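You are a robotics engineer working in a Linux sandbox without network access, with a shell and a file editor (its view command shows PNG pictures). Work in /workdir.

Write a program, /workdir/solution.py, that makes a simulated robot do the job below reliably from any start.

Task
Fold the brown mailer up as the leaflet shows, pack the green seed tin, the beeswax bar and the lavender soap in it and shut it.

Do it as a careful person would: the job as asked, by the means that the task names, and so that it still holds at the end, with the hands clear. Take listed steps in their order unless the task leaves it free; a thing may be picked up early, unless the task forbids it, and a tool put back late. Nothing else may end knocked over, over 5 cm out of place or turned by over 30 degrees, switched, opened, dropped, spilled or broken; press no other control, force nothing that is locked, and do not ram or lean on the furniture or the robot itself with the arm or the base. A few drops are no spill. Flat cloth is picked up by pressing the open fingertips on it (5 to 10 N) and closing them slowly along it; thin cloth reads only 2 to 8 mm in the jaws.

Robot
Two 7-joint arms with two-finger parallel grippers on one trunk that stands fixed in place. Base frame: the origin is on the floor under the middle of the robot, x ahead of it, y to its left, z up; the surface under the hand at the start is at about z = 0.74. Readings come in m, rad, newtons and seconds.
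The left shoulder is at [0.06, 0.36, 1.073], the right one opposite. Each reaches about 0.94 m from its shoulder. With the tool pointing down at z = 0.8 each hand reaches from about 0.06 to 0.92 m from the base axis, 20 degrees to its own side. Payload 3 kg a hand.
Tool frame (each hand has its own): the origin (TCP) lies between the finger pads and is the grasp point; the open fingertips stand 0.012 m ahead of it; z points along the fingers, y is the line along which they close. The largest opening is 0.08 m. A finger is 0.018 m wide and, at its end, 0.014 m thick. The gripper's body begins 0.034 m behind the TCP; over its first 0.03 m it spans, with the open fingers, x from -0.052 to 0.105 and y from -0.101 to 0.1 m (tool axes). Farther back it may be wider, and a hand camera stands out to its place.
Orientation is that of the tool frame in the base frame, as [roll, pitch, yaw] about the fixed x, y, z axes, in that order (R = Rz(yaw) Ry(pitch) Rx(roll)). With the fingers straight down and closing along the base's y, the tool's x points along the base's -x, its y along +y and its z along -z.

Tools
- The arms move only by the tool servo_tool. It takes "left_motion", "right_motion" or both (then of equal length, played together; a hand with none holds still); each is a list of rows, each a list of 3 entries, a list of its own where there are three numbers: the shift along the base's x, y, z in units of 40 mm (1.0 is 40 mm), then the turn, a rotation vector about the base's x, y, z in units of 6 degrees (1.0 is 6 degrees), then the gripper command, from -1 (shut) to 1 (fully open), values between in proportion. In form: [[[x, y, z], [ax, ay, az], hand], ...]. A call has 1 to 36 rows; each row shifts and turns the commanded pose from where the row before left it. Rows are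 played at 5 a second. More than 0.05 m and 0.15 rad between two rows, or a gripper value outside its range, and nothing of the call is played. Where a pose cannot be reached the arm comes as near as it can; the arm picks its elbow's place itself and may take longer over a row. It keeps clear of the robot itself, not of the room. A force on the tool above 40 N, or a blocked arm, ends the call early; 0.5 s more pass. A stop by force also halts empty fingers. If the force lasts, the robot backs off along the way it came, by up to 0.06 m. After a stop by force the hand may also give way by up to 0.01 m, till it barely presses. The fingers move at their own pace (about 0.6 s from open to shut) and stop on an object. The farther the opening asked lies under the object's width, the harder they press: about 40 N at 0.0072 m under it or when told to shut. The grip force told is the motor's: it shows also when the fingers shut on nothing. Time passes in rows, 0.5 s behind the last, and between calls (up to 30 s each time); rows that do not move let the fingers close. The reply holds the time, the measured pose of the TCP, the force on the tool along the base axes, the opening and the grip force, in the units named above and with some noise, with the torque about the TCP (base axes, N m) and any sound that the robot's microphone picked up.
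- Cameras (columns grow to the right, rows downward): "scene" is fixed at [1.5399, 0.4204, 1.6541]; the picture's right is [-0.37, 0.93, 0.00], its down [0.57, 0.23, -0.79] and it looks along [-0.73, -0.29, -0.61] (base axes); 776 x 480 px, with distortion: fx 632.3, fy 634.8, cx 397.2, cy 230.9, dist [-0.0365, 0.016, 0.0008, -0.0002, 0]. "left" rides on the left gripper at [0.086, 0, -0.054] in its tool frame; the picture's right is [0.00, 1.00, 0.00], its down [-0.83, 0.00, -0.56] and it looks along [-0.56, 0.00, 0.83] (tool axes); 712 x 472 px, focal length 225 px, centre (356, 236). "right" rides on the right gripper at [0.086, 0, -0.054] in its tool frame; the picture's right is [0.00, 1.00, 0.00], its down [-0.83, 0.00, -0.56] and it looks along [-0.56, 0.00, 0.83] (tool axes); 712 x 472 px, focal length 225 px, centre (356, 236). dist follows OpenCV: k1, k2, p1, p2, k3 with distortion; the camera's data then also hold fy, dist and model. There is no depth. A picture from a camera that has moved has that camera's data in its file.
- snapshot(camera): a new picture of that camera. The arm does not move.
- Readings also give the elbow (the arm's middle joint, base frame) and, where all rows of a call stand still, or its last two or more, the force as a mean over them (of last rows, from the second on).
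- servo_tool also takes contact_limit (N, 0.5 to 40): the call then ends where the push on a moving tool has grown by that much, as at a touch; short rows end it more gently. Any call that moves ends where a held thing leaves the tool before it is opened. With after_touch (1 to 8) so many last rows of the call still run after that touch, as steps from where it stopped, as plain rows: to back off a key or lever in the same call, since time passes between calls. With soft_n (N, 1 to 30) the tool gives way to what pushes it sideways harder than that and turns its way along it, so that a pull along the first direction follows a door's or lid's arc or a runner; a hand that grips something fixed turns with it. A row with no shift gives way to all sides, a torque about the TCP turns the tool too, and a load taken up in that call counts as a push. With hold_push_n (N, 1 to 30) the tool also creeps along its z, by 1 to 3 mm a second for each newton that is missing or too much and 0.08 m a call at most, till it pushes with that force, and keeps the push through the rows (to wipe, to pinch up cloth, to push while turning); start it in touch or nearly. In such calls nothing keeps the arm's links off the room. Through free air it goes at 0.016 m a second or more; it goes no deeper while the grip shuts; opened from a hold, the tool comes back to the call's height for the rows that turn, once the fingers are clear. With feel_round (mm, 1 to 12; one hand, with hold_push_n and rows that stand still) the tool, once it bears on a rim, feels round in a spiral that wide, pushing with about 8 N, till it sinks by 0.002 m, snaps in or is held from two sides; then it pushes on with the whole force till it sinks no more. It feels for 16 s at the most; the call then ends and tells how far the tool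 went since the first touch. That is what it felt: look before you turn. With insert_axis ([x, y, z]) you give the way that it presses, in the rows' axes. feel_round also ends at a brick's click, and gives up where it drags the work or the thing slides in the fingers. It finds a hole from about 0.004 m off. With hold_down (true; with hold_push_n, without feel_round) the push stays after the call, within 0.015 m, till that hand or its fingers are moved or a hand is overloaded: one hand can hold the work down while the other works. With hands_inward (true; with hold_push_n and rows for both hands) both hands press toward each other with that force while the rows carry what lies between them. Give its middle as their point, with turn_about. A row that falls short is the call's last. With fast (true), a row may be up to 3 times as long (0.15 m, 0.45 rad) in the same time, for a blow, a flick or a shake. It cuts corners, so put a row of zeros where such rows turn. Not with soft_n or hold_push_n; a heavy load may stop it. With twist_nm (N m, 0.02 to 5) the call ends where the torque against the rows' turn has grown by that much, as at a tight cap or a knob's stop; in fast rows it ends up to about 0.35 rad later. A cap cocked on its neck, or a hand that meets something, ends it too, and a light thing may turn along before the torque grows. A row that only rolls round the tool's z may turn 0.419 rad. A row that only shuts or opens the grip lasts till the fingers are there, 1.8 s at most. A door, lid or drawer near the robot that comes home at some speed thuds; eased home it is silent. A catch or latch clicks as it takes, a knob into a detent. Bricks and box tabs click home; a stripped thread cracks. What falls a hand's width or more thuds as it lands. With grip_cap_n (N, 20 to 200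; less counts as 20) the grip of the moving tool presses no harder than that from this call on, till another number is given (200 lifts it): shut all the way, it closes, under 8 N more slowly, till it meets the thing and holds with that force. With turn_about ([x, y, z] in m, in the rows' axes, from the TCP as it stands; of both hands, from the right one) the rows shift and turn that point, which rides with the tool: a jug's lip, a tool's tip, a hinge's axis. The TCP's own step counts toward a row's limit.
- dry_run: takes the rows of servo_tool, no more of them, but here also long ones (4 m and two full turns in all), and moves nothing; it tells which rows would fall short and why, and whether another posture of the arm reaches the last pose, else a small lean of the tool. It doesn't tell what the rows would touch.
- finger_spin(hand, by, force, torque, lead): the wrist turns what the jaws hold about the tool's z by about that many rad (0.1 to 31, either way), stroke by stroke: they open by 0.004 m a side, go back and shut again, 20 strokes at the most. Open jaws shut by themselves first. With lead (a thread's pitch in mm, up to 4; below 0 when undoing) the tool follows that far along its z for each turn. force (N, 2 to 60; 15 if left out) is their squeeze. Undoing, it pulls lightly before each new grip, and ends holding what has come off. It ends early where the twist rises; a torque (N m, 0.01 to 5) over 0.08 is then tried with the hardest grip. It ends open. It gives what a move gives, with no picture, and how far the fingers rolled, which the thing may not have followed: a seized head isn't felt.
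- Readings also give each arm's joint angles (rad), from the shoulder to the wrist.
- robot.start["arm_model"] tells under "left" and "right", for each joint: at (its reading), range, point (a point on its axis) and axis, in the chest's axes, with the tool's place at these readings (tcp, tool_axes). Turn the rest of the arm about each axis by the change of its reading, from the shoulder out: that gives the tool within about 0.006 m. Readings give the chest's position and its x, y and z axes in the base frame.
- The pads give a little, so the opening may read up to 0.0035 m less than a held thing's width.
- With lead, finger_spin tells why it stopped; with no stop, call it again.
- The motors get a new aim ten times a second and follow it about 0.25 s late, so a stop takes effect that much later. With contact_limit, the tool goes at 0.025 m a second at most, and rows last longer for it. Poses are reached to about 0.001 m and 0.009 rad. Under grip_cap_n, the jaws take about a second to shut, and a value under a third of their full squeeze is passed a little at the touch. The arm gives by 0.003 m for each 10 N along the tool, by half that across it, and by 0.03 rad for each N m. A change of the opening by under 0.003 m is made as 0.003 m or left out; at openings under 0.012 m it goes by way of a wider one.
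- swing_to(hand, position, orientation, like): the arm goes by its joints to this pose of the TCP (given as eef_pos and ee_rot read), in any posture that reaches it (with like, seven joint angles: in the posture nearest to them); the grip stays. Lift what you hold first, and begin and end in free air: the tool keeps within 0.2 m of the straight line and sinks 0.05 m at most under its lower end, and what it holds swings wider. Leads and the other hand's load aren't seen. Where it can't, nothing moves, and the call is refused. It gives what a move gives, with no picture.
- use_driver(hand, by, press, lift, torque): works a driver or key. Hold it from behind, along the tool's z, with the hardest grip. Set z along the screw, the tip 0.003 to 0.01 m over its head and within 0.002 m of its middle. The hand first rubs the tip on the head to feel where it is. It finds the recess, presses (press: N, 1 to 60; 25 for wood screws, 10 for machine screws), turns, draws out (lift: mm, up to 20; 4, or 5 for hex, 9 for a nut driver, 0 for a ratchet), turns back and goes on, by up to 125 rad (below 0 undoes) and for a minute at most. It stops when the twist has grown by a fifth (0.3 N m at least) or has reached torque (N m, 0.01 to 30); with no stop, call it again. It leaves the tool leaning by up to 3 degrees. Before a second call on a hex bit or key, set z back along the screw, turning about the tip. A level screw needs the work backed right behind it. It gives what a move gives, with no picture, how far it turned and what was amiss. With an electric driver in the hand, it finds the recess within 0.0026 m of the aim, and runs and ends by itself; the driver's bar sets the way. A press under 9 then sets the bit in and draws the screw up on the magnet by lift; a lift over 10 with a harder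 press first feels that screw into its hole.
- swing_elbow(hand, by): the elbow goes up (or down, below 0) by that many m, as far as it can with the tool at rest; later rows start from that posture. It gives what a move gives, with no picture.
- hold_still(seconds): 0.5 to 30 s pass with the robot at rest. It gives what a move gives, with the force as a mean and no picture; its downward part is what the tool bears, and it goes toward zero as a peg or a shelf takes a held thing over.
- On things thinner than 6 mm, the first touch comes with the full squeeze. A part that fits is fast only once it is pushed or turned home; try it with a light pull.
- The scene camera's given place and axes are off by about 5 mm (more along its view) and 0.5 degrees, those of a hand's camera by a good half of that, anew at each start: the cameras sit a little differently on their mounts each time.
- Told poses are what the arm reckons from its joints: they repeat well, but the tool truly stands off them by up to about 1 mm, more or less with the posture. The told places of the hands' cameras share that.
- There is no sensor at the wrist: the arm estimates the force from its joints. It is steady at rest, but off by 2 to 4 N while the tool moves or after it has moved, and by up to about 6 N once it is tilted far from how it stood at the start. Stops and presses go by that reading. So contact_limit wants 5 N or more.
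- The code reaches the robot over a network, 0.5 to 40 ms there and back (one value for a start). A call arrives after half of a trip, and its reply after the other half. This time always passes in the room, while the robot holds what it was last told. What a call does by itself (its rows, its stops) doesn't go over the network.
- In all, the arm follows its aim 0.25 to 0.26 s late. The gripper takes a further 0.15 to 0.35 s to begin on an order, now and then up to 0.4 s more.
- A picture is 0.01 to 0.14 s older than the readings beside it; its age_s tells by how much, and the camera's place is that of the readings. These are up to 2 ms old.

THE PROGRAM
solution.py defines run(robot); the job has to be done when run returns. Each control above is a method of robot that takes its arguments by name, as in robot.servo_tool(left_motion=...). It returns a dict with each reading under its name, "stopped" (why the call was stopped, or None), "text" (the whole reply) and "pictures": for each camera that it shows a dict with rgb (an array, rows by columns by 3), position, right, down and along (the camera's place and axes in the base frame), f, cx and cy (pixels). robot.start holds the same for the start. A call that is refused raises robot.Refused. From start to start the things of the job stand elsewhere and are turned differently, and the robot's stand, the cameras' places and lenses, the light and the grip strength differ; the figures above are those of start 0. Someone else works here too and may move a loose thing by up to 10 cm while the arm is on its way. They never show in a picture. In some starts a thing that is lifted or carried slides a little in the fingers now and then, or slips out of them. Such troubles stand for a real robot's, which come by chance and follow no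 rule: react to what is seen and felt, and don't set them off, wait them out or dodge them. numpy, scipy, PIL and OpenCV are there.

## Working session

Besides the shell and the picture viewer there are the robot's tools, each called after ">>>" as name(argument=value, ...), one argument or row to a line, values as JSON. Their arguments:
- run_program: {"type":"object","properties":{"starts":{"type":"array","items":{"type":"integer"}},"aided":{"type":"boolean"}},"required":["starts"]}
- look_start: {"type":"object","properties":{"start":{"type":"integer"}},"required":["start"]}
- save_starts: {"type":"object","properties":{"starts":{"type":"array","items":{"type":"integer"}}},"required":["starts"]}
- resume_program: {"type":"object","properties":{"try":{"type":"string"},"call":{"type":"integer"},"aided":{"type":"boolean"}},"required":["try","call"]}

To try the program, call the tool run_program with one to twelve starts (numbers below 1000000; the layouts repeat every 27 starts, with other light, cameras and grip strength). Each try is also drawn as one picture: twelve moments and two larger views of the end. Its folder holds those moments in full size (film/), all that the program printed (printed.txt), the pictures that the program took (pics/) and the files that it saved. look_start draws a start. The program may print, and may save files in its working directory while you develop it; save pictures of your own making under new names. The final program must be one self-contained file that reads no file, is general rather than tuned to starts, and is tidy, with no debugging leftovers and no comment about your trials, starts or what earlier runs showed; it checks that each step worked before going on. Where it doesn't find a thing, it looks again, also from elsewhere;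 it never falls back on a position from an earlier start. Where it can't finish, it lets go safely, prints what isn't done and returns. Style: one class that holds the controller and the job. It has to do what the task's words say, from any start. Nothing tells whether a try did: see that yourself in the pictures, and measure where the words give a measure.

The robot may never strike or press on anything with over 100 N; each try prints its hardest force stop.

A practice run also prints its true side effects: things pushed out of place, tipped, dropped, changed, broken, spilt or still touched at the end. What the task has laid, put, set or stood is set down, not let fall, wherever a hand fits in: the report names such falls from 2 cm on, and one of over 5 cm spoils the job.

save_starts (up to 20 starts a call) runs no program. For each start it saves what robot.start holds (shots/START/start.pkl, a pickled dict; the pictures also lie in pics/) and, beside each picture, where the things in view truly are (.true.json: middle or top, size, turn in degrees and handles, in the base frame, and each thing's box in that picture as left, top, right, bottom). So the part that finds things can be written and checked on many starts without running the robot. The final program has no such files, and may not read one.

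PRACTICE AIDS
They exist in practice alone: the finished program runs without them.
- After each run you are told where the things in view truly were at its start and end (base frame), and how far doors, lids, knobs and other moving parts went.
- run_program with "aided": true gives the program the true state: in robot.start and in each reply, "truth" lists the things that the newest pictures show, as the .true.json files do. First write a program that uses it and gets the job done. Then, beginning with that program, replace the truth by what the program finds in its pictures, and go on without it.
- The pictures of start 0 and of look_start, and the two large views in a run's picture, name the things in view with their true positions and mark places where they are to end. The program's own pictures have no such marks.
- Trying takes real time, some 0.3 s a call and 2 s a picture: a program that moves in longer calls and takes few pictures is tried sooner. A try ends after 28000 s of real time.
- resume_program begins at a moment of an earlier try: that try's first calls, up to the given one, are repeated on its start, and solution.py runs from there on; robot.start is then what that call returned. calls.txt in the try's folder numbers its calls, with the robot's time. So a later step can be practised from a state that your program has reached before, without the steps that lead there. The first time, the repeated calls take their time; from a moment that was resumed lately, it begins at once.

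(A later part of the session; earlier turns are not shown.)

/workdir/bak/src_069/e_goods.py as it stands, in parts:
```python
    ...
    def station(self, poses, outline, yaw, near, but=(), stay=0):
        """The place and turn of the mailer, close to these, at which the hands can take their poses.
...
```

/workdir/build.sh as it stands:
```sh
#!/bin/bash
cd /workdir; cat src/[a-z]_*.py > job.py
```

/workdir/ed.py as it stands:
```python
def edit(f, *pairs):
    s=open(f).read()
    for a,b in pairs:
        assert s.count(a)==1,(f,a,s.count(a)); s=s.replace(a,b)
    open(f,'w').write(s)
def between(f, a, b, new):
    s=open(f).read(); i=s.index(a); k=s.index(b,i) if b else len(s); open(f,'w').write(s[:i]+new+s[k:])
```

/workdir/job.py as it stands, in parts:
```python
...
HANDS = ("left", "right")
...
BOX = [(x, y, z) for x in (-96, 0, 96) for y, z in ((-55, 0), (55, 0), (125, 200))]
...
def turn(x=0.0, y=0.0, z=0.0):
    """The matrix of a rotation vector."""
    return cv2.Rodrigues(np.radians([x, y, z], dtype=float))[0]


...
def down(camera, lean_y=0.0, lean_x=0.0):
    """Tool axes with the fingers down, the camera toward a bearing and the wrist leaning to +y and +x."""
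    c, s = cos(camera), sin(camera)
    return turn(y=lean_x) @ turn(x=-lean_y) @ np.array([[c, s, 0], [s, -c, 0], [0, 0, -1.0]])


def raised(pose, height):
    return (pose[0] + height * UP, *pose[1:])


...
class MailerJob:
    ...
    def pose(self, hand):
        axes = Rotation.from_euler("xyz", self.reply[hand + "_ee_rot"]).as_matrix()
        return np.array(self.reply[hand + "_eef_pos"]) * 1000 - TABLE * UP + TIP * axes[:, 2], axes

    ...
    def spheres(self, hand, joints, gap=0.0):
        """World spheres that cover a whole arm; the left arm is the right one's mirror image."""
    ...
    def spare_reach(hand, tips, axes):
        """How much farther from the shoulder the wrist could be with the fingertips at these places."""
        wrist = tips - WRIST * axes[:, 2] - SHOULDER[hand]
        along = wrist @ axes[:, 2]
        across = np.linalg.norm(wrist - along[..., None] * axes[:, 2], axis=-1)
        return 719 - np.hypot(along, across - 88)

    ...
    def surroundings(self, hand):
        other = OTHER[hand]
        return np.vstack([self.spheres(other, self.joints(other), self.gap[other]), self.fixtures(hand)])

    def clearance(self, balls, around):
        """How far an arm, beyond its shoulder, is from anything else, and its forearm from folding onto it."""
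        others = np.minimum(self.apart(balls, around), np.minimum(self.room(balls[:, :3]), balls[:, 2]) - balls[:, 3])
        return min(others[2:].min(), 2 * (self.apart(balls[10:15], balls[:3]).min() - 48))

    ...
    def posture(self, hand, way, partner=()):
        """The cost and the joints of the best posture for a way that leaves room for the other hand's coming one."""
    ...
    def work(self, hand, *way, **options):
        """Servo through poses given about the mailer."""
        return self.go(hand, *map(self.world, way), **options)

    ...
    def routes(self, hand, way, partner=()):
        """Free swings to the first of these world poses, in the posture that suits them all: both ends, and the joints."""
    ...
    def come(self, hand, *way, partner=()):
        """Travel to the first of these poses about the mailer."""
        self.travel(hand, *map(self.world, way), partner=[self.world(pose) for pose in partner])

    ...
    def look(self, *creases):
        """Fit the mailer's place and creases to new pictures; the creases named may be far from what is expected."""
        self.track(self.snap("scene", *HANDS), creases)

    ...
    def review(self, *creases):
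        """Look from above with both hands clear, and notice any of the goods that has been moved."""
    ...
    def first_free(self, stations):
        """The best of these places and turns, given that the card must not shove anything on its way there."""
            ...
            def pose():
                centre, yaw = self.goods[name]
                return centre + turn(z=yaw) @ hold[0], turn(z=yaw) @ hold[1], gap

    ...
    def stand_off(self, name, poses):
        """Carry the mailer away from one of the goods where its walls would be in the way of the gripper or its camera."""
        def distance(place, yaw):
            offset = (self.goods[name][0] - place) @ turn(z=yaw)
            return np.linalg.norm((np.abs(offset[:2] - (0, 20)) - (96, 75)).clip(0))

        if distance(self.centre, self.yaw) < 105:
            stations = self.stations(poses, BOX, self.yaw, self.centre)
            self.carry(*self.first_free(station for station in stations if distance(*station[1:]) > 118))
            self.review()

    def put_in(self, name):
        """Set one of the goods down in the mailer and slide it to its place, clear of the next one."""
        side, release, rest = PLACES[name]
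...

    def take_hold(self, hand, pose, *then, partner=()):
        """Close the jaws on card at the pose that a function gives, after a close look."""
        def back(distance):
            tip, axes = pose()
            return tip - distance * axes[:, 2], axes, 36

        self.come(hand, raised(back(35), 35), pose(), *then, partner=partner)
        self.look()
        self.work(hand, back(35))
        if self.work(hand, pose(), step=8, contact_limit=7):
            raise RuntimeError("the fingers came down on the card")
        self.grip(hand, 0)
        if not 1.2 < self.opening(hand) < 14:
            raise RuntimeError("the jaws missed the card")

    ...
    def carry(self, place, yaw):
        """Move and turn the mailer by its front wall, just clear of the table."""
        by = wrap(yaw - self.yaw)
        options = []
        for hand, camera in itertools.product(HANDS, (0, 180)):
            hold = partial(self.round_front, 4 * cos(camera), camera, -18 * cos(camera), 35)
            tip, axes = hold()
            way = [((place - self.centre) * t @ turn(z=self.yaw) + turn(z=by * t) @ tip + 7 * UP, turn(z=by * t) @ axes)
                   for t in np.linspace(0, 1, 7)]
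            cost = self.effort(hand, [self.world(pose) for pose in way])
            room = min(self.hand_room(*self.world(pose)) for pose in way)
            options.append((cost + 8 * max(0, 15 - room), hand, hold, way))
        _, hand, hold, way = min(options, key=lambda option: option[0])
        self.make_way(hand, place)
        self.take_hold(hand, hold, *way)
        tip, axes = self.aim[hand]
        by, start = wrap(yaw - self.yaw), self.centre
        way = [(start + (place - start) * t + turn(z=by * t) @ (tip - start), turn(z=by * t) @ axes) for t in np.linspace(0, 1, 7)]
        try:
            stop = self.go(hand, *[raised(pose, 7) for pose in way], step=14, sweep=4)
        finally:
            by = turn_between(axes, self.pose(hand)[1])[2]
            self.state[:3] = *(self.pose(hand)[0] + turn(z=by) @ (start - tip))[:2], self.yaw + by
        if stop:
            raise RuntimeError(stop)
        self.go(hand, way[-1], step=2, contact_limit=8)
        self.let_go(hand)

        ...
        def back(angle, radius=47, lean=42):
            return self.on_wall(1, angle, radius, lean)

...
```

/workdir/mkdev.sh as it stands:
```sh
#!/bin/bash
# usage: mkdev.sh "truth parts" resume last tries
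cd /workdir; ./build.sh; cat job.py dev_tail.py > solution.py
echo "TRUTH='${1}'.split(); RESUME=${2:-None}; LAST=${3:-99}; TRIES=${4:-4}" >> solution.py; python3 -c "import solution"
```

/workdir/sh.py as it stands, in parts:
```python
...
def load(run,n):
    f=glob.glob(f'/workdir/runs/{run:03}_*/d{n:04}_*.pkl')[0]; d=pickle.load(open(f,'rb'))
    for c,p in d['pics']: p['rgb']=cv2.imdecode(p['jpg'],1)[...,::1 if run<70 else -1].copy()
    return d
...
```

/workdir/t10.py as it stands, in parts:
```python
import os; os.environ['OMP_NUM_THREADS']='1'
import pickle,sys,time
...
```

```bash
cd /workdir && sed -n 1186,1194p solution.py; grep -n -B6 "out of reach" runs/098_start211/log.txt | cut -c1-330 | head -40; cat > /tmp/n2.py <<'E'
from job import *
for x in (700,750,780,800,838):
    c=np.array([x,-29,0.]); spin=turn(z=-97)
    print(x,[round(float(MailerJob.spare_reach(h,c+spin@np.array(p),spin@down(-90,-5)))) for h in HANDS for p in ((-33,1,17),(-33,-4,100),(0,-4,120),(0,-34,150))])
E
PYTHONPATH=.:$PYTHONPATH python3 /tmp/n2.py
```

```text
        out = [(np.array([0, y, z]), axes) for y, z in ((-4, 70), (-4, 120), (-34, 150))]
        self.stand_off(name, {hand: [over, low] for hand in HANDS})
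        hand, _ = self.pick(name, (5,), [self.world(pose) for pose in (over, low, *slide[:2], out[-1])])
        self.still_held(hand, self.rise(hand, 70))
        self.come(hand, (np.array([release, -45.0, 105]), axes), over, low, *slide[:2], out[-1])
        self.look()
        self.still_held(hand, self.work(hand, over, raised(low, 20), step=15))
        self.work(hand, low, step=5, contact_limit=8)
        self.grip(hand, width + 7)
562-  621 GOOD beeswax bar [663.5  10.4   0. ] 6 moved 0.7 ERR [1.5 0.4 0. ] 0 t0
563-  622 1076s grip:452<grip:2019<pick:1067 r [ -17.8 -176.7    7.2] e[ 0.9 -0.1  0.4] F[-0.4 -0.5  2.9] g33.5  
564-  623 1077s pick:1068<put_in:1188<put_in:2032 r [ -17.8 -176.8   18.8] e[ 0.9 -0.2  0. ] F[0.9 0.7 1.9] g33.5  
565-  624 1078s rise:449<put_in:1189<put_in:2032 r [ -17.4 -177.2   89.2] e[ 1.3 -0.6  0.4] F[-2.7  0.6  2. ] g33.5  
566-  625 1081s travel:528<travel:2037<put_in:1190 r [-32.4 -45.5 104.6] e F[0.7 1.3 2.4] g33.5 barX=794 
567-  628 LOOK look:933<put_in:1191<put_in:2032 1s [233, -37] moved [ 1.2 -0.   0.2]  ERR [1.3 0.7 0.3] 
568:  629 1083s put_in:1192<put_in:2032<pack:1163 r [-32.2 -46.3 105. ] e[  0.8 -47.3  68. ] F[-0.5  1.2  2.7] g33.5  right hand out of reach, approached as far as the arm can: row 1 (row 1: the arm is stretched; short by 0.014 m and 0.0 rad) 
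569:TROUBLE ValueError('a pose is out of reach') move:412<go:435<work:439<put_in:1192<put_in:2032<pack:1163
--
572-  631 1085s wait:455<recover:1868<recover:2042 l [-339.5 -361.4  315.1] e[ 0. -0.  0.] F[-1.1 -0.  -0.9] g0.0 | r [-32.  -46.2 105. ] e[0.2 0.1 0. ] F[-0.4  1.6  2.4] g33.5  
573-  632 1088s set_down:1090<recover:1873<recover:2042 r [-31.1 -47.8  66.5] e[ 1.1 -1.5 62.1] F[0.5 0.5 2.5] g33.5  STOP stopped in row 13 (right hand): the force on the tool changed by as much as was asked; the commanded pose now 
574-  633 1090s set_down:1090<recover:1873<recover:2042 r [-31.1 -47.6  66.5] e[ 1.1 -1.3 62.1] F[0.8 0.2 1.7] g33.5 barY=8 STOP stopped in row 2 (right hand): the force on the tool changed by as much as was asked; the commanded pose now l
575-  634 1090s set_down:1090<recover:1873<recover:2042 r [-31.1 -47.4  66.5] e[ 1.1 -1.1 62. ] F[1.5 0.3 2.2] g33.5  STOP stopped in row 3 (right hand): the force on the tool changed by as much as was asked; the commanded pose now l
576-  635 1091s grip:452<grip:2019<set_down:1092 r [-31.  -47.5  66.4] e[ 0.  -0.1 -0.1] F[1.7 0.2 1.7] g49.5 barX=859 barY=1 
577-  636 1093s rise:449<set_down:1093<recover:1873 r [-31.  -47.2 126.9] e[0.1 0.2 0.5] F[ 2.1 -0.2  2. ] g49.5  
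578:  637 1094s rise:449<recover:1879<recover:2042 r [-29.9 -49.9 199. ] e[  1.1  -2.5 -57.4] F[-0.7 -1.   1.2] g49.5  right hand out of reach, approached as far as the arm can: row 5 (row 5: the arm is stretched; short by 0.009 m and 0.0 rad) 
--
619-  680 GOOD lavender soap [ 406.2 -145.9    0. ] 26 moved 1.0 ERR [1.2 0.1 0. ] 1 t0
620-  681 1145s grip:452<grip:2019<pick:1067 r [ 170.7 -415.2    6.6] e[-0.2  0.1 -0.1] F[-0.5  0.6  2.9] g39.8  
621-  682 1146s pick:1068<put_in:1188<put_in:2032 r [ 170.5 -414.9   18.9] e[-0.5  0.4  0.2] F[1.1 1.4 2.1] g39.8  
622-  683 1147s rise:449<put_in:1189<put_in:2032 r [ 170.9 -415.3   88.6] e[-0.   0.  -0.1] F[-0.6 -0.2  0.2] g39.8  
623-  684 1153s travel:528<travel:2037<put_in:1190 r [ -4.6 -45.1 104.7] e F[-1.  -0.1  1.7] g39.8 soapX=793 soapY=-18 
624-  687 LOOK look:933<put_in:1191<put_in:2032 1s [220, 220] moved [ 1.1 -0.4  0.1]  ERR [ 0.9 -0.1 -0. ] 
625:  688 1155s put_in:1192<put_in:2032<pack:1163 r [ -3.8 -30.6 102.2] e[  0.7 -31.6  59.7] F[ 0.1 -0.9  1.7] g39.8 soapX=809 soapY=-21 right hand out of reach, approached as far as the arm can: row 2 (row 2: the arm is stretched; short by 0.013 m and 0.0 rad) 
626:TROUBLE ValueError('a pose is out of reach') move:412<go:435<work:439<put_in:1192<put_in:2032<pack:1163
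--
629-  690 1158s wait:455<recover:1868<recover:2042 l [-335.9 -365.1  315.1] e[-0.8 -0.7  0.2] F[-0.9 -2.   0.5] g0.0 | r [ -4.3 -30.6 102.8] e[-0.5  0.   0.6] F[ 0.5 -2.4  2.2] g39.4  
630-  691 1160s set_down:1090<recover:1873<recover:2042 r [ -3.6 -31.4  67.4] e[ 0.3 -0.9 63.1] F[-1.   1.5  0.6] g39.4 soapX=807 STOP stopped in row 12 (right hand): the force on the tool changed by as much as was asked; the commanded pose now 
631-  692 1162s set_down:1090<recover:1873<recover:2042 r [ -3.5 -31.   66. ] e[ 0.3 -0.4 61.7] F[0.1 1.6 0.6] g39.4  STOP stopped in row 3 (right hand): the force on the tool changed by as much as was asked; the commanded pose now l
632-  693 1163s set_down:1090<recover:1873<recover:2042 r [ -3.8 -31.2  66. ] e[ 0.  -0.6 61.6] F[-0.8  1.2  1.6] g39.4  STOP stopped in row 3 (right hand): the force on the tool changed by as much as was asked; the commanded pose now l
633-  694 1164s grip:452<grip:2019<set_down:1092 r [ -3.8 -31.2  65.9] e[ 0.   0.  -0.1] F[-0.3  1.   1.9] g55.4 soapX=814 soapY=-26 
634-  695 1165s rise:449<set_down:1093<recover:1873 r [ -3.9 -31.3 125.7] e[-0.1 -0.1 -0.2] F[0.9 0.6 1. ] g55.4 tinY=-78 soapX=812 soapY=-38 
635:  696 1167s rise:449<recover:1879<recover:2042 r [ -3.  -33.2 206.8] e[  0.9  -2.1 -49.2] F[-0.7 -1.9  1.1] g55.4  right hand out of reach, approached as far as the arm can: row 6 (row 6: the arm is stretched; short by 0.017 m and 0.0 rad) 
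700 [79, 92, 79, 105, 73, 85, 105, 129]
750 [36, 48, 36, 63, 30, 42, 61, 85]
780 [9, 21, 10, 37, 4, 15, 34, 58]
800 [-9, 3, -8, 20, -14, -2, 16, 40]
838 [-43, -31, -41, -14, -47, -36, -19, 6]
```

```bash
cd /workdir && cat > /tmp/e1.py <<'E'
from ed import edit
edit('src/e_goods.py',
("""            stations = self.stations(poses, BOX, self.yaw, self.centre)
            self.carry(*self.first_free(station for station in stations if distance(*station[1:]) > 118))
            self.review()
""","""            stations = self.stations(poses, BOX, self.yaw, self.centre)
            stations = [(score, *place) for score, *place in stations if score > 50 and distance(*place) > 118]
            if stations:
                self.carry(*self.first_free(stations))
                self.review()
"""),
("{hand: [over, low] for hand in HANDS}","{hand: [over, low, out[1]] for hand in HANDS}"))
edit('src/f_fold.py',
("""        def back(distance):
            tip, axes = pose()
            return tip - distance * axes[:, 2], axes, 36

        self.come(hand, raised(back(35), 35), pose(), *then, partner=partner)
        self.look()
        self.work(hand, back(35))
""","""        def back(by=(0, 0, 0)):
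            tip, axes = pose()
            return tip - 35 * axes[:, 2] + by, axes, 36

        self.come(hand, back((0, -ahead, 35)), pose(), *then, partner=partner)
        self.look()
        self.work(hand, back())
"""),
("def take_hold(self, hand, pose, *then, partner=()):","def take_hold(self, hand, pose, *then, partner=(), ahead=0):"),
('''"""Close the jaws on card at the pose that a function gives, after a close look."""''',
 '''"""Close the jaws on card at the pose that a function gives, after a close look from above or from ahead of the lid."""'''),
("self.take_hold(hand, hold, *way)","self.take_hold(hand, hold, *way, ahead=22)"))
E
PYTHONPATH=.:$PYTHONPATH python3 /tmp/e1.py && ./build.sh && cat > /tmp/n3.py <<'E'
import os; os.environ['OMP_NUM_THREADS']='1'
import pickle,glob,time
from job import *
np.set_printoptions(precision=1,suppress=True,linewidth=200)
class Done(Exception): pass
class J(MailerJob):
    def __init__(s): pass
    def make_way(s,*a): pass
    def travel(s,hand,*way,**kw):
        r=list(s.routes(hand,way)); print(hand,way[0][0],len(r), s.clearance(s.spheres(hand,s.posture(hand,way)[1],36),s.surroundings(hand))); raise Done
keep,reply,hand,way,kw=pickle.load(open('runs/098_start140/noway692.pkl','rb'))
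j=J(); vars(j).update(keep); j.reply=reply
try: j.put_in('lavender soap')
except Done: pass
E
PYTHONPATH=.:$PYTHONPATH python3 /tmp/n3.py; python3 t10.py 1 | head -50
```

```text
left [621.9  61.7 103.3] 8 18.469188378052237
200 2 [ -18. -122.] 73 awk 52->2 [ 648.  197. -450.] [  36. -144.    0.] sup 252 0.1s
200 2 [   6. -126.] 112 awk 54->2 [ 648.  197. -450.] [  48. -132.    0.] sup 240 0.1s
200 2 [ 35. -95.] 151 awk 42->2 [ 648.  197. -450.] [  72. -168.    0.] sup 276 0.1s
200 2 [109. -89.] 144 awk 50->2 [ 648.  197. -450.] [  84. -180.    0.] sup 288 0.1s
201 2 [-181.   -9.] 165 awk 44->2 [655. 167. -92.] [  0. -48.   0.] sup 120 0.1s
201 2 [140. -17.] 146 awk 70->70 [655. 167. -92.] [0. 0. 0.] sup 120 0.1s
201 2 [ 33. 119.] 131 awk 64->2 [655. 167. -92.] [ -24. -240.    0.] sup 72 0.1s
202 2 [-71. -84.] 104 awk 56->2 [582.  82. -90.] [  24. -132.    0.] sup 260 0.1s
203 2 [131.  47.] 4 awk 81->2 [636.  37. -91.] [-168.    0.    0.] sup 124 0.1s
204 2 [177. -54.] 151 awk 44->2 [610. 210. -99.] [  96. -168.    0.] sup 272 0.1s
205 2 [169.  21.] 176 awk 61->2 [611. 186. -89.] [-60.  36.  10.] sup 88 0.1s
205 2 [ 56. -91.] 128 awk 52->2 [611. 186. -89.] [  96. -132.    0.] sup 256 0.1s
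205 2 [ 79. -85.] 92 awk 45->2 [611. 186. -89.] [  96. -132.    0.] sup 256 0.1s
205 2 [-10. 106.] 116 awk 100->2 [611. 186. -89.] [   0. -204.    0.] sup 328 0.1s
206 2 [159.  30.] 40 awk 27->2 [ 610.   83. -101.] [ 0. 60.  0.] sup 64 0.1s
207 2 [122. -79.] 124 awk 55->2 [612.  76. -89.] [ 96. -24.   0.] sup 148 0.1s
207 2 [  5. 103.] 180 awk 89->2 [612.  76. -89.] [ -24. -216.    0.] sup 304 0.1s
208 2 [ -9. -88.] 104 awk 41->2 [609. 103. -89.] [  24. -192.    0.] sup 288 0.1s
208 2 [133.  -1.] 36 awk 54->2 [609. 103. -89.] [-204.   12.    0.] sup 96 0.2s
209 2 [-97. -88.] 172 awk 29->2 [608. 100. -90.] [ 36. -96.   0.] sup 208 0.1s
209 2 [-52. -89.] 130 awk 53->2 [608. 100. -90.] [  36. -144.    0.] sup 256 0.2s
209 2 [-69.  86.] 66 awk 148->2 [608. 100. -90.] [ -36. -144.    0.] sup 256 0.1s
210 2 [ 122. -100.] 144 awk 47->2 [610.  33. -91.] [72.  0.  0.] sup 124 0.1s
211 2 [129.   6.] 175 awk 67->2 [606.  64. -88.] [-216.  -24.    0.] sup 116 0.1s
211 2 [135.  31.] 67 awk 43->2 [606.  64. -88.] [-216.  -24.    0.] sup 116 0.1s
```

```bash
cd /workdir && cat mall.sh && timeout 560 ./mall.sh 2>&1 | tail -30; ./mkdev.sh "beside" None 99 8; df -h /workdir | tail -1
```

```text
#!/bin/bash
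# mall.sh [first [last]]
cd /workdir; ./build.sh; a=${1:-0}; b=${2:-26}
python3 mock.py $(seq $a 2 $b) > /tmp/m1.txt 2>&1 & python3 mock.py $(seq $((a+1)) 2 $b) > /tmp/m2.txt 2>&1; wait; cat /tmp/m1.txt /tmp/m2.txt | grep -v ' == ' | sort -n -s -k1,1 | cut -c1-250
 0 standing both walls up [564. -12.   0.] c22 1s limb=13[Lbulge-Rbulge fold_walls:1567]
 1 standing both walls up [558. -28.   0.] c22 1s limb=12[Lbulge-Rbulge fold_walls:1567]
 3 standing both walls up [553. -21.  -0.] c22 1s limb=13[Lbulge-Rbulge fold_walls:1567]
 4 standing both walls up [660.  19.  -0.] c31 1s room=3[fold_walls:1573]
 6 locking the right wall [613.  95. -90.] c43 1s limb=16[Lbulge-Rbulge roll_side:1671]
14 standing both walls up [559. -29.   0.] c22 1s limb=12[Lbulge-Rbulge fold_walls:1567]
17 standing both walls up [561.  -6.   0.] c22 1s limb=14[Lbulge-Rbulge fold_walls:1567]
20 locking the right wall [613.  97. -90.] c43 0s limb=17[Lbulge-Rbulge roll_side:1671]
22 standing both walls up [572. -25.   0.] c22 1s limb=13[Lbulge-Rbulge fold_walls:1567]
23 shutting the lid       [560. -29.  -0.] c42 2s limb=14[Lbulge-Rbulge shut:1787]
24 standing both walls up [553.   1.   0.] c22 1s limb=15[Lbulge-Rbulge fold_walls:1567]
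/dev/vda        252G   12G   70G  14% /
```

>>> run_program(
  starts=[140,211,208,205],
  aided=true,
)

```text
start 140: the program ran to its end; ended at 1413 s after 852 calls; force stops 1, the hardest at 40 N; side effects: none; picture: runs/099_start140/film.png
truly, at the start (base frame, m): brown mailer middle [0.7, 0.003, 0.741], turned 104.0 degrees; green seed tin middle [0.863, 0.087, 0.748], turned -116.0 degrees; brown mailer inside top [0.696, 0.002, 0.743], turned 104.0 degrees; beeswax bar middle [0.889, -0.113, 0.748], turned -174.0 degrees; lavender soap middle [0.322, 0.147, 0.749], turned 72.0 degrees; brown mailer right inner wall middle [0.654, 0.184, 0.741], turned to -0.0 degrees (shut 90.0, open 0.0); brown mailer right wall top middle [0.662, 0.153, 0.741], turned to -0.0 degrees (shut 90.0, open 0.0); brown mailer right back ear middle [0.595, 0.093, 0.741], turned to 0.0 degrees (shut 90.0, open 0.0); brown mailer right outer wall middle [0.67, 0.122, 0.741], turned to -0.0 degrees (shut 90.0, open 0.0); brown mailer right lid wing middle [0.519, 0.064, 0.741], turned to 0.0 degrees (shut 90.0, open 0.0); mailer leaflet middle [0.519, -0.369, 0.873], turned -179.0 degrees; brown mailer left lid wing middle [0.57, -0.136, 0.741], turned to 0.0 degrees (shut 90.0, open 0.0); brown mailer right front ear middle [0.749, 0.131, 0.741], turned to -0.0 degrees (shut 90.0, open 0.0); brown mailer left back ear middle [0.65, -0.125, 0.741], turned to 0.0 degrees (shut 90.0, open 0.0); brown mailer back wall middle [0.621, -0.017, 0.741], turned to -0.0 degrees (shut 90.0, open 0.0); brown mailer lid middle [0.545, -0.036, 0.741], turned to -0.0 degrees (shut 90.0, open 0.0)
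truly, at the end (base frame, m): brown mailer middle [0.563, -0.004, 0.741], turned -1.0 degrees; mailer leaflet middle [0.519, -0.369, 0.873], turned -179.0 degrees; brown mailer left wall top middle [0.473, -0.002, 0.799], turned to 92.4 degrees (shut 90.0, open 0.0); brown mailer back wall middle [0.564, 0.048, 0.771], turned to 90.0 degrees (shut 90.0, open 0.0); brown mailer lid middle [0.563, -0.002, 0.799], turned to 90.2 degrees (shut 90.0, open 0.0); brown mailer tuck flap middle [0.562, -0.052, 0.773], turned to 89.3 degrees (shut 90.0, open 0.0); brown mailer front wall middle [0.562, -0.055, 0.77], turned to 90.0 degrees (shut 90.0, open 0.0); brown mailer left inner wall middle [0.477, -0.002, 0.771], turned to 86.8 degrees (shut 90.0, open 0.0); brown mailer left outer wall middle [0.47, -0.002, 0.771], turned to 89.5 degrees (shut 90.0, open 0.0); brown mailer right wall top middle [0.653, -0.006, 0.799], turned to 91.0 degrees (shut 90.0, open 0.0); brown mailer right lid wing middle [0.645, -0.004, 0.778], turned to 90.8 degrees (shut 90.0, open 0.0); brown mailer right inner wall middle [0.65, -0.006, 0.771], turned to 88.3 degrees (shut 90.0, open 0.0); brown mailer right outer wall middle [0.657, -0.006, 0.771], turned to 89.5 degrees (shut 90.0, open 0.0)
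truly, parts that move: brown mailer right inner wall turns from 90 (shut) to 0 (open) degrees: -0 at the start, -0 to 111.8 on the way, 88.3 at the end; brown mailer right wall top turns from 90 (shut) to 0 (open) degrees: -0 at the start, -0 to 99 on the way, 91 at the end; brown mailer right back ear turns from 90 (shut) to 0 (open) degrees: 0 at the start, -35.5 to 162.7 on the way, 89.4 at the end; brown mailer right outer wall turns from 90 (shut) to 0 (open) degrees: -0 at the start, -0 to 90.6 on the way, 89.5 at the end; brown mailer right lid wing turns from 90 (shut) to 0 (open) degrees: 0 at the start, -0.8 to 152.8 on the way, 90.8 at the end; brown mailer left lid wing turns from 90 (shut) to 0 (open) degrees: 0 at the start, 0 to 154.5 on the way, 92 at the end; brown mailer right front ear turns from 90 (shut) to 0 (open) degrees: -0 at the start, -20.4 to 165.1 on the way, 89.5 at the end; brown mailer left back ear turns from 90 (shut) to 0 (open) degrees: 0 at the start, -35.5 to 161.4 on the way, 89.4 at the end
locking the left wall: stopped in row 5 (left hand): the force on the tool passed its limit at 40 N (the readings are from after the stop); the commanded pose is now the measured one
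locking the left wall: the left hand is held back
packing the green seed tin: laid beside [142 -35  28] -90
packing the beeswax bar: laid beside [ 42.9 -92.   28. ] -87
packing the lavender soap: laid beside [  55.7 -106.7   28. ] -35
The mailer is folded, packed and shut.

start 211: the program ran to its end; ended at 1849 s after 1300 calls; force stops 0; side effects: beeswax bar was let fall 2 cm into its place; picture: runs/099_start211/film.png
truly, at the start (base frame, m): brown mailer middle [0.56, -0.015, 0.741], turned 165.0 degrees; green seed tin middle [0.812, 0.056, 0.748], turned -166.0 degrees; brown mailer inside top [0.558, -0.019, 0.743], turned 165.0 degrees; beeswax bar middle [0.827, -0.176, 0.748], turned -148.0 degrees; lavender soap middle [0.308, -0.119, 0.749], turned -3.0 degrees; mailer leaflet middle [0.553, -0.383, 0.873], turned 175.0 degrees; brown mailer tuck flap middle [0.499, -0.242, 0.741], turned to -0.0 degrees (shut 90.0, open 0.0); brown mailer lid middle [0.518, -0.169, 0.741], turned to -0.0 degrees (shut 90.0, open 0.0); brown mailer left lid wing middle [0.618, -0.196, 0.741], turned to 0.0 degrees (shut 90.0, open 0.0); brown mailer right lid wing middle [0.419, -0.143, 0.741], turned to 0.0 degrees (shut 90.0, open 0.0); brown mailer back wall middle [0.539, -0.093, 0.741], turned to -0.0 degrees (shut 90.0, open 0.0); brown mailer left back ear middle [0.648, -0.121, 0.741], turned to 0.0 degrees (shut 90.0, open 0.0); brown mailer right back ear middle [0.43, -0.063, 0.741], turned to 0.0 degrees (shut 90.0, open 0.0); brown mailer right front ear middle [0.471, 0.09, 0.741], turned to -0.0 degrees (shut 90.0, open 0.0); brown mailer front wall middle [0.58, 0.062, 0.741], turned to 0.0 degrees (shut 90.0, open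 0.0); brown mailer left outer wall middle [0.678, -0.047, 0.741], turned to -0.0 degrees (shut 90.0, open 0.0)
truly, at the end (base frame, m): brown mailer middle [0.75, 0.038, 0.741], turned -88.0 degrees; green seed tin middle [0.752, -0.009, 0.751], turned -178.0 degrees; brown mailer inside top [0.754, 0.038, 0.743], turned -88.0 degrees; beeswax bar middle [0.658, 0.007, 0.748], turned 6.0 degrees; lavender soap middle [0.308, -0.119, 0.749], turned -3.0 degrees; mailer leaflet middle [0.553, -0.383, 0.873], turned 175.0 degrees; brown mailer left wall top middle [0.747, 0.128, 0.8], turned to 89.2 degrees (shut 90.0, open 0.0); brown mailer left lid wing middle [0.798, 0.12, 0.854], turned to 92.7 degrees (shut 90.0, open 0.0); brown mailer right wall top middle [0.753, -0.053, 0.799], turned to 91.2 degrees (shut 90.0, open 0.0); brown mailer right lid wing middle [0.804, -0.041, 0.854], turned to 95.0 degrees (shut 90.0, open 0.0); brown mailer left outer wall middle [0.747, 0.131, 0.771], turned to 89.5 degrees (shut 90.0, open 0.0); brown mailer left inner wall middle [0.747, 0.124, 0.771], turned to 90.1 degrees (shut 90.0, open 0.0); brown mailer right outer wall middle [0.754, -0.056, 0.771], turned to 89.5 degrees (shut 90.0, open 0.0); brown mailer right inner wall middle [0.753, -0.049, 0.771], turned to 88.1 degrees (shut 90.0, open 0.0); brown mailer tuck flap middle [0.826, 0.04, 0.914], turned to 50.5 degrees (shut 90.0, open 0.0); brown mailer front wall middle [0.699, 0.036, 0.77], turned to 89.8 degrees (shut 90.0, open 0.0)
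truly, parts that move: brown mailer tuck flap turns from 90 (shut) to 0 (open) degrees: -0 at the start, -1.3 to 87.3 on the way, 50.5 at the end; brown mailer lid turns from 90 (shut) to 0 (open) degrees: -0 at the start, -47.4 to 1 on the way, -21.7 at the end; brown mailer left lid wing turns from 90 (shut) to 0 (open) degrees: 0 at the start, -0.1 to 155.5 on the way, 92.7 at the end; brown mailer right lid wing turns from 90 (shut) to 0 (open) degrees: 0 at the start, -0.6 to 160.4 on the way, 95 at the end; brown mailer back wall turns from 90 (shut) to 0 (open) degrees: -0 at the start, -0 to 149.5 on the way, 89.9 at the end; brown mailer left back ear turns from 90 (shut) to 0 (open) degrees: 0 at the start, -34 to 163.5 on the way, 89.5 at the end; brown mailer right back ear turns from 90 (shut) to 0 (open) degrees: 0 at the start, -34 to 163 on the way, 89.7 at the end; brown mailer right front ear turns from 90 (shut) to 0 (open) degrees: -0 at the start, -23.7 to 164.7 on the way, 89.7 at the end
packing the green seed tin: laid beside [142 -35  28] -90
packing the beeswax bar: laid beside [ 26.4 -92.   28. ] -87
packing the beeswax bar: could not take hold of the beeswax bar
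packing the beeswax bar: could not take hold of the beeswax bar
packing the beeswax bar: could not take hold of the beeswax bar
packing the beeswax bar: could not take hold of the beeswax bar
packing the beeswax bar: could not take hold of the beeswax bar
packing the beeswax bar: could not take hold of the beeswax bar
packing the beeswax bar: could not take hold of the beeswax bar
Not done: packing the beeswax bar, packing the lavender soap, shutting the lid

start 208: the program ran to its end; ended at 1290 s after 780 calls; force stops 1, the hardest at 40 N; side effects: none; picture: runs/099_start208/film.png
truly, at the start (base frame, m): brown mailer middle [0.56, 0.09, 0.741], turned -171.0 degrees; green seed tin middle [0.852, -0.109, 0.748], turned -169.0 degrees; brown mailer inside top [0.561, 0.086, 0.743], turned -171.0 degrees; beeswax bar middle [0.875, -0.016, 0.748], turned 159.0 degrees; lavender soap middle [0.286, 0.109, 0.749], turned -126.0 degrees; mailer leaflet middle [0.698, -0.326, 0.873], turned -179.0 degrees; brown mailer front wall middle [0.547, 0.169, 0.741], turned to 0.0 degrees (shut 90.0, open 0.0); brown mailer left front ear middle [0.659, 0.186, 0.741], turned to -0.0 degrees (shut 90.0, open 0.0); brown mailer tuck flap middle [0.598, -0.142, 0.741], turned to -0.0 degrees (shut 90.0, open 0.0); brown mailer right front ear middle [0.437, 0.15, 0.741], turned to -0.0 degrees (shut 90.0, open 0.0); brown mailer lid middle [0.586, -0.068, 0.741], turned to -0.0 degrees (shut 90.0, open 0.0); brown mailer left lid wing middle [0.688, -0.052, 0.741], turned to 0.0 degrees (shut 90.0, open 0.0); brown mailer left outer wall middle [0.681, 0.109, 0.741], turned to -0.0 degrees (shut 90.0, open 0.0); brown mailer right lid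 wing middle [0.484, -0.085, 0.741], turned to 0.0 degrees (shut 90.0, open 0.0); brown mailer left wall top middle [0.713, 0.114, 0.741], turned to -0.0 degrees (shut 90.0, open 0.0); brown mailer left inner wall middle [0.744, 0.119, 0.741], turned to -0.0 degrees (shut 90.0, open 0.0)
truly, at the end (base frame, m): brown mailer middle [0.562, -0.004, 0.741], turned 0.0 degrees; mailer leaflet middle [0.698, -0.326, 0.873], turned -179.0 degrees; brown mailer left wall top middle [0.472, -0.004, 0.8], turned to 89.5 degrees (shut 90.0, open 0.0); brown mailer back wall middle [0.562, 0.047, 0.771], turned to 90.4 degrees (shut 90.0, open 0.0); brown mailer lid middle [0.562, -0.003, 0.798], turned to 91.4 degrees (shut 90.0, open 0.0); brown mailer front wall middle [0.562, -0.056, 0.77], turned to 89.4 degrees (shut 90.0, open 0.0); brown mailer tuck flap middle [0.562, -0.052, 0.771], turned to 88.0 degrees (shut 90.0, open 0.0); brown mailer left inner wall middle [0.475, -0.004, 0.771], turned to 89.8 degrees (shut 90.0, open 0.0); brown mailer left outer wall middle [0.468, -0.004, 0.771], turned to 89.5 degrees (shut 90.0, open 0.0); brown mailer right wall top middle [0.652, -0.004, 0.8], turned to 90.4 degrees (shut 90.0, open 0.0); brown mailer right lid wing middle [0.643, -0.002, 0.777], turned to 93.3 degrees (shut 90.0, open 0.0); brown mailer right inner wall middle [0.648, -0.004, 0.771], turned to 88.9 degrees (shut 90.0, open 0.0); brown mailer right outer wall middle [0.655, -0.004, 0.771], turned to 89.5 degrees (shut 90.0, open 0.0)
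truly, parts that move: brown mailer front wall turns from 90 (shut) to 0 (open) degrees: 0 at the start, 0 to 145.6 on the way, 89.4 at the end; brown mailer left front ear turns from 90 (shut) to 0 (open) degrees: -0 at the start, -21 to 160.1 on the way, 89.4 at the end; brown mailer tuck flap turns from 90 (shut) to 0 (open) degrees: -0 at the start, -2.2 to 115.5 on the way, 88 at the end; brown mailer right front ear turns from 90 (shut) to 0 (open) degrees: -0 at the start, -21 to 163 on the way, 89.4 at the end; brown mailer lid turns from 90 (shut) to 0 (open) degrees: -0 at the start, -50.1 to 91.5 on the way, 91.4 at the end; brown mailer left lid wing turns from 90 (shut) to 0 (open) degrees: 0 at the start, 0 to 158 on the way, 94.1 at the end; brown mailer left outer wall turns from 90 (shut) to 0 (open) degrees: -0 at the start, -1.8 to 90.9 on the way, 89.5 at the end; brown mailer right lid wing turns from 90 (shut) to 0 (open) degrees: 0 at the start, -1.2 to 157.4 on the way, 93.3 at the end
packing the green seed tin: laid beside [  52.9 -102.5   28. ] -145
packing the beeswax bar: laid beside [142 -35  28] -90
packing the lavender soap: laid beside [-42.2 -92.   28. ] -96
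The mailer is folded, packed and shut.

start 205: the program ran to its end; ended at 1292 s after 789 calls; force stops 0; side effects: none; picture: runs/099_start205/film.png
truly, at the start (base frame, m): brown mailer middle [0.59, 0.124, 0.741], turned 162.0 degrees; green seed tin middle [0.851, 0.144, 0.748], turned 99.0 degrees; brown mailer inside top [0.589, 0.12, 0.743], turned 162.0 degrees; beeswax bar middle [0.93, 0.239, 0.748], turned -90.0 degrees; lavender soap middle [0.371, -0.049, 0.749], turned -180.0 degrees; brown mailer tuck flap middle [0.519, -0.1, 0.741], turned to -0.0 degrees (shut 90.0, open 0.0); brown mailer lid middle [0.542, -0.028, 0.741], turned to -0.0 degrees (shut 90.0, open 0.0); brown mailer right lid wing middle [0.444, 0.003, 0.741], turned to 0.0 degrees (shut 90.0, open 0.0); mailer leaflet middle [0.551, -0.257, 0.873], turned -176.0 degrees; brown mailer back wall middle [0.566, 0.047, 0.741], turned to -0.0 degrees (shut 90.0, open 0.0); brown mailer right back ear middle [0.459, 0.082, 0.741], turned to 0.0 degrees (shut 90.0, open 0.0); brown mailer left lid wing middle [0.64, -0.06, 0.741], turned to 0.0 degrees (shut 90.0, open 0.0); brown mailer left back ear middle [0.674, 0.014, 0.741], turned to 0.0 degrees (shut 90.0, open 0.0); brown mailer right outer wall middle [0.474, 0.161, 0.741], turned to -0.0 degrees (shut 90.0, open 0.0); brown mailer right wall top middle [0.443, 0.171, 0.741], turned to -0.0 degrees (shut 90.0, open 0.0); brown mailer right inner wall middle [0.413, 0.18, 0.741], turned to -0.0 degrees (shut 90.0, open 0.0)
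truly, at the end (base frame, m): brown mailer middle [0.561, 0.039, 0.741], turned 0.0 degrees; mailer leaflet middle [0.551, -0.257, 0.873], turned -176.0 degrees; brown mailer left wall top middle [0.471, 0.038, 0.799], turned to 90.6 degrees (shut 90.0, open 0.0); brown mailer back wall middle [0.561, 0.09, 0.771], turned to 91.2 degrees (shut 90.0, open 0.0); brown mailer front wall middle [0.561, -0.013, 0.77], turned to 89.3 degrees (shut 90.0, open 0.0); brown mailer lid middle [0.561, 0.039, 0.797], turned to 91.5 degrees (shut 90.0, open 0.0); brown mailer left inner wall middle [0.475, 0.039, 0.771], turned to 88.7 degrees (shut 90.0, open 0.0); brown mailer left outer wall middle [0.468, 0.038, 0.771], turned to 89.5 degrees (shut 90.0, open 0.0); brown mailer right wall top middle [0.651, 0.039, 0.8], turned to 88.0 degrees (shut 90.0, open 0.0); brown mailer right lid wing middle [0.642, 0.04, 0.776], turned to 94.2 degrees (shut 90.0, open 0.0); brown mailer right inner wall middle [0.648, 0.039, 0.772], turned to 91.3 degrees (shut 90.0, open 0.0); brown mailer right outer wall middle [0.655, 0.039, 0.771], turned to 89.5 degrees (shut 90.0, open 0.0)
truly, parts that move: brown mailer tuck flap turns from 90 (shut) to 0 (open) degrees: -0 at the start, -1.6 to 117.8 on the way, 88 at the end; brown mailer lid turns from 90 (shut) to 0 (open) degrees: -0 at the start, -47.1 to 91.5 on the way, 91.5 at the end; brown mailer right lid wing turns from 90 (shut) to 0 (open) degrees: 0 at the start, -1.1 to 159.1 on the way, 94.2 at the end; brown mailer back wall turns from 90 (shut) to 0 (open) degrees: -0 at the start, -0 to 152.2 on the way, 91.2 at the end; brown mailer right back ear turns from 90 (shut) to 0 (open) degrees: 0 at the start, -44.5 to 163.9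 on the way, 89.4 at the end; brown mailer left lid wing turns from 90 (shut) to 0 (open) degrees: 0 at the start, -0.1 to 156.5 on the way, 93.2 at the end; brown mailer left back ear turns from 90 (shut) to 0 (open) degrees: 0 at the start, -44.5 to 162.5 on the way, 89.4 at the end; brown mailer right outer wall turns from 90 (shut) to 0 (open) degrees: -0 at the start, -0 to 90.6 on the way, 89.5 at the end
packing the green seed tin: stopped (right hand): the held thing left the tool; the commanded pose is now the measured one
packing the beeswax bar: laid beside [ 38. -92.  28.] -87
packing the lavender soap: laid beside [  28.4 -101.8   28. ] -145
The mailer is folded, packed and shut.
```

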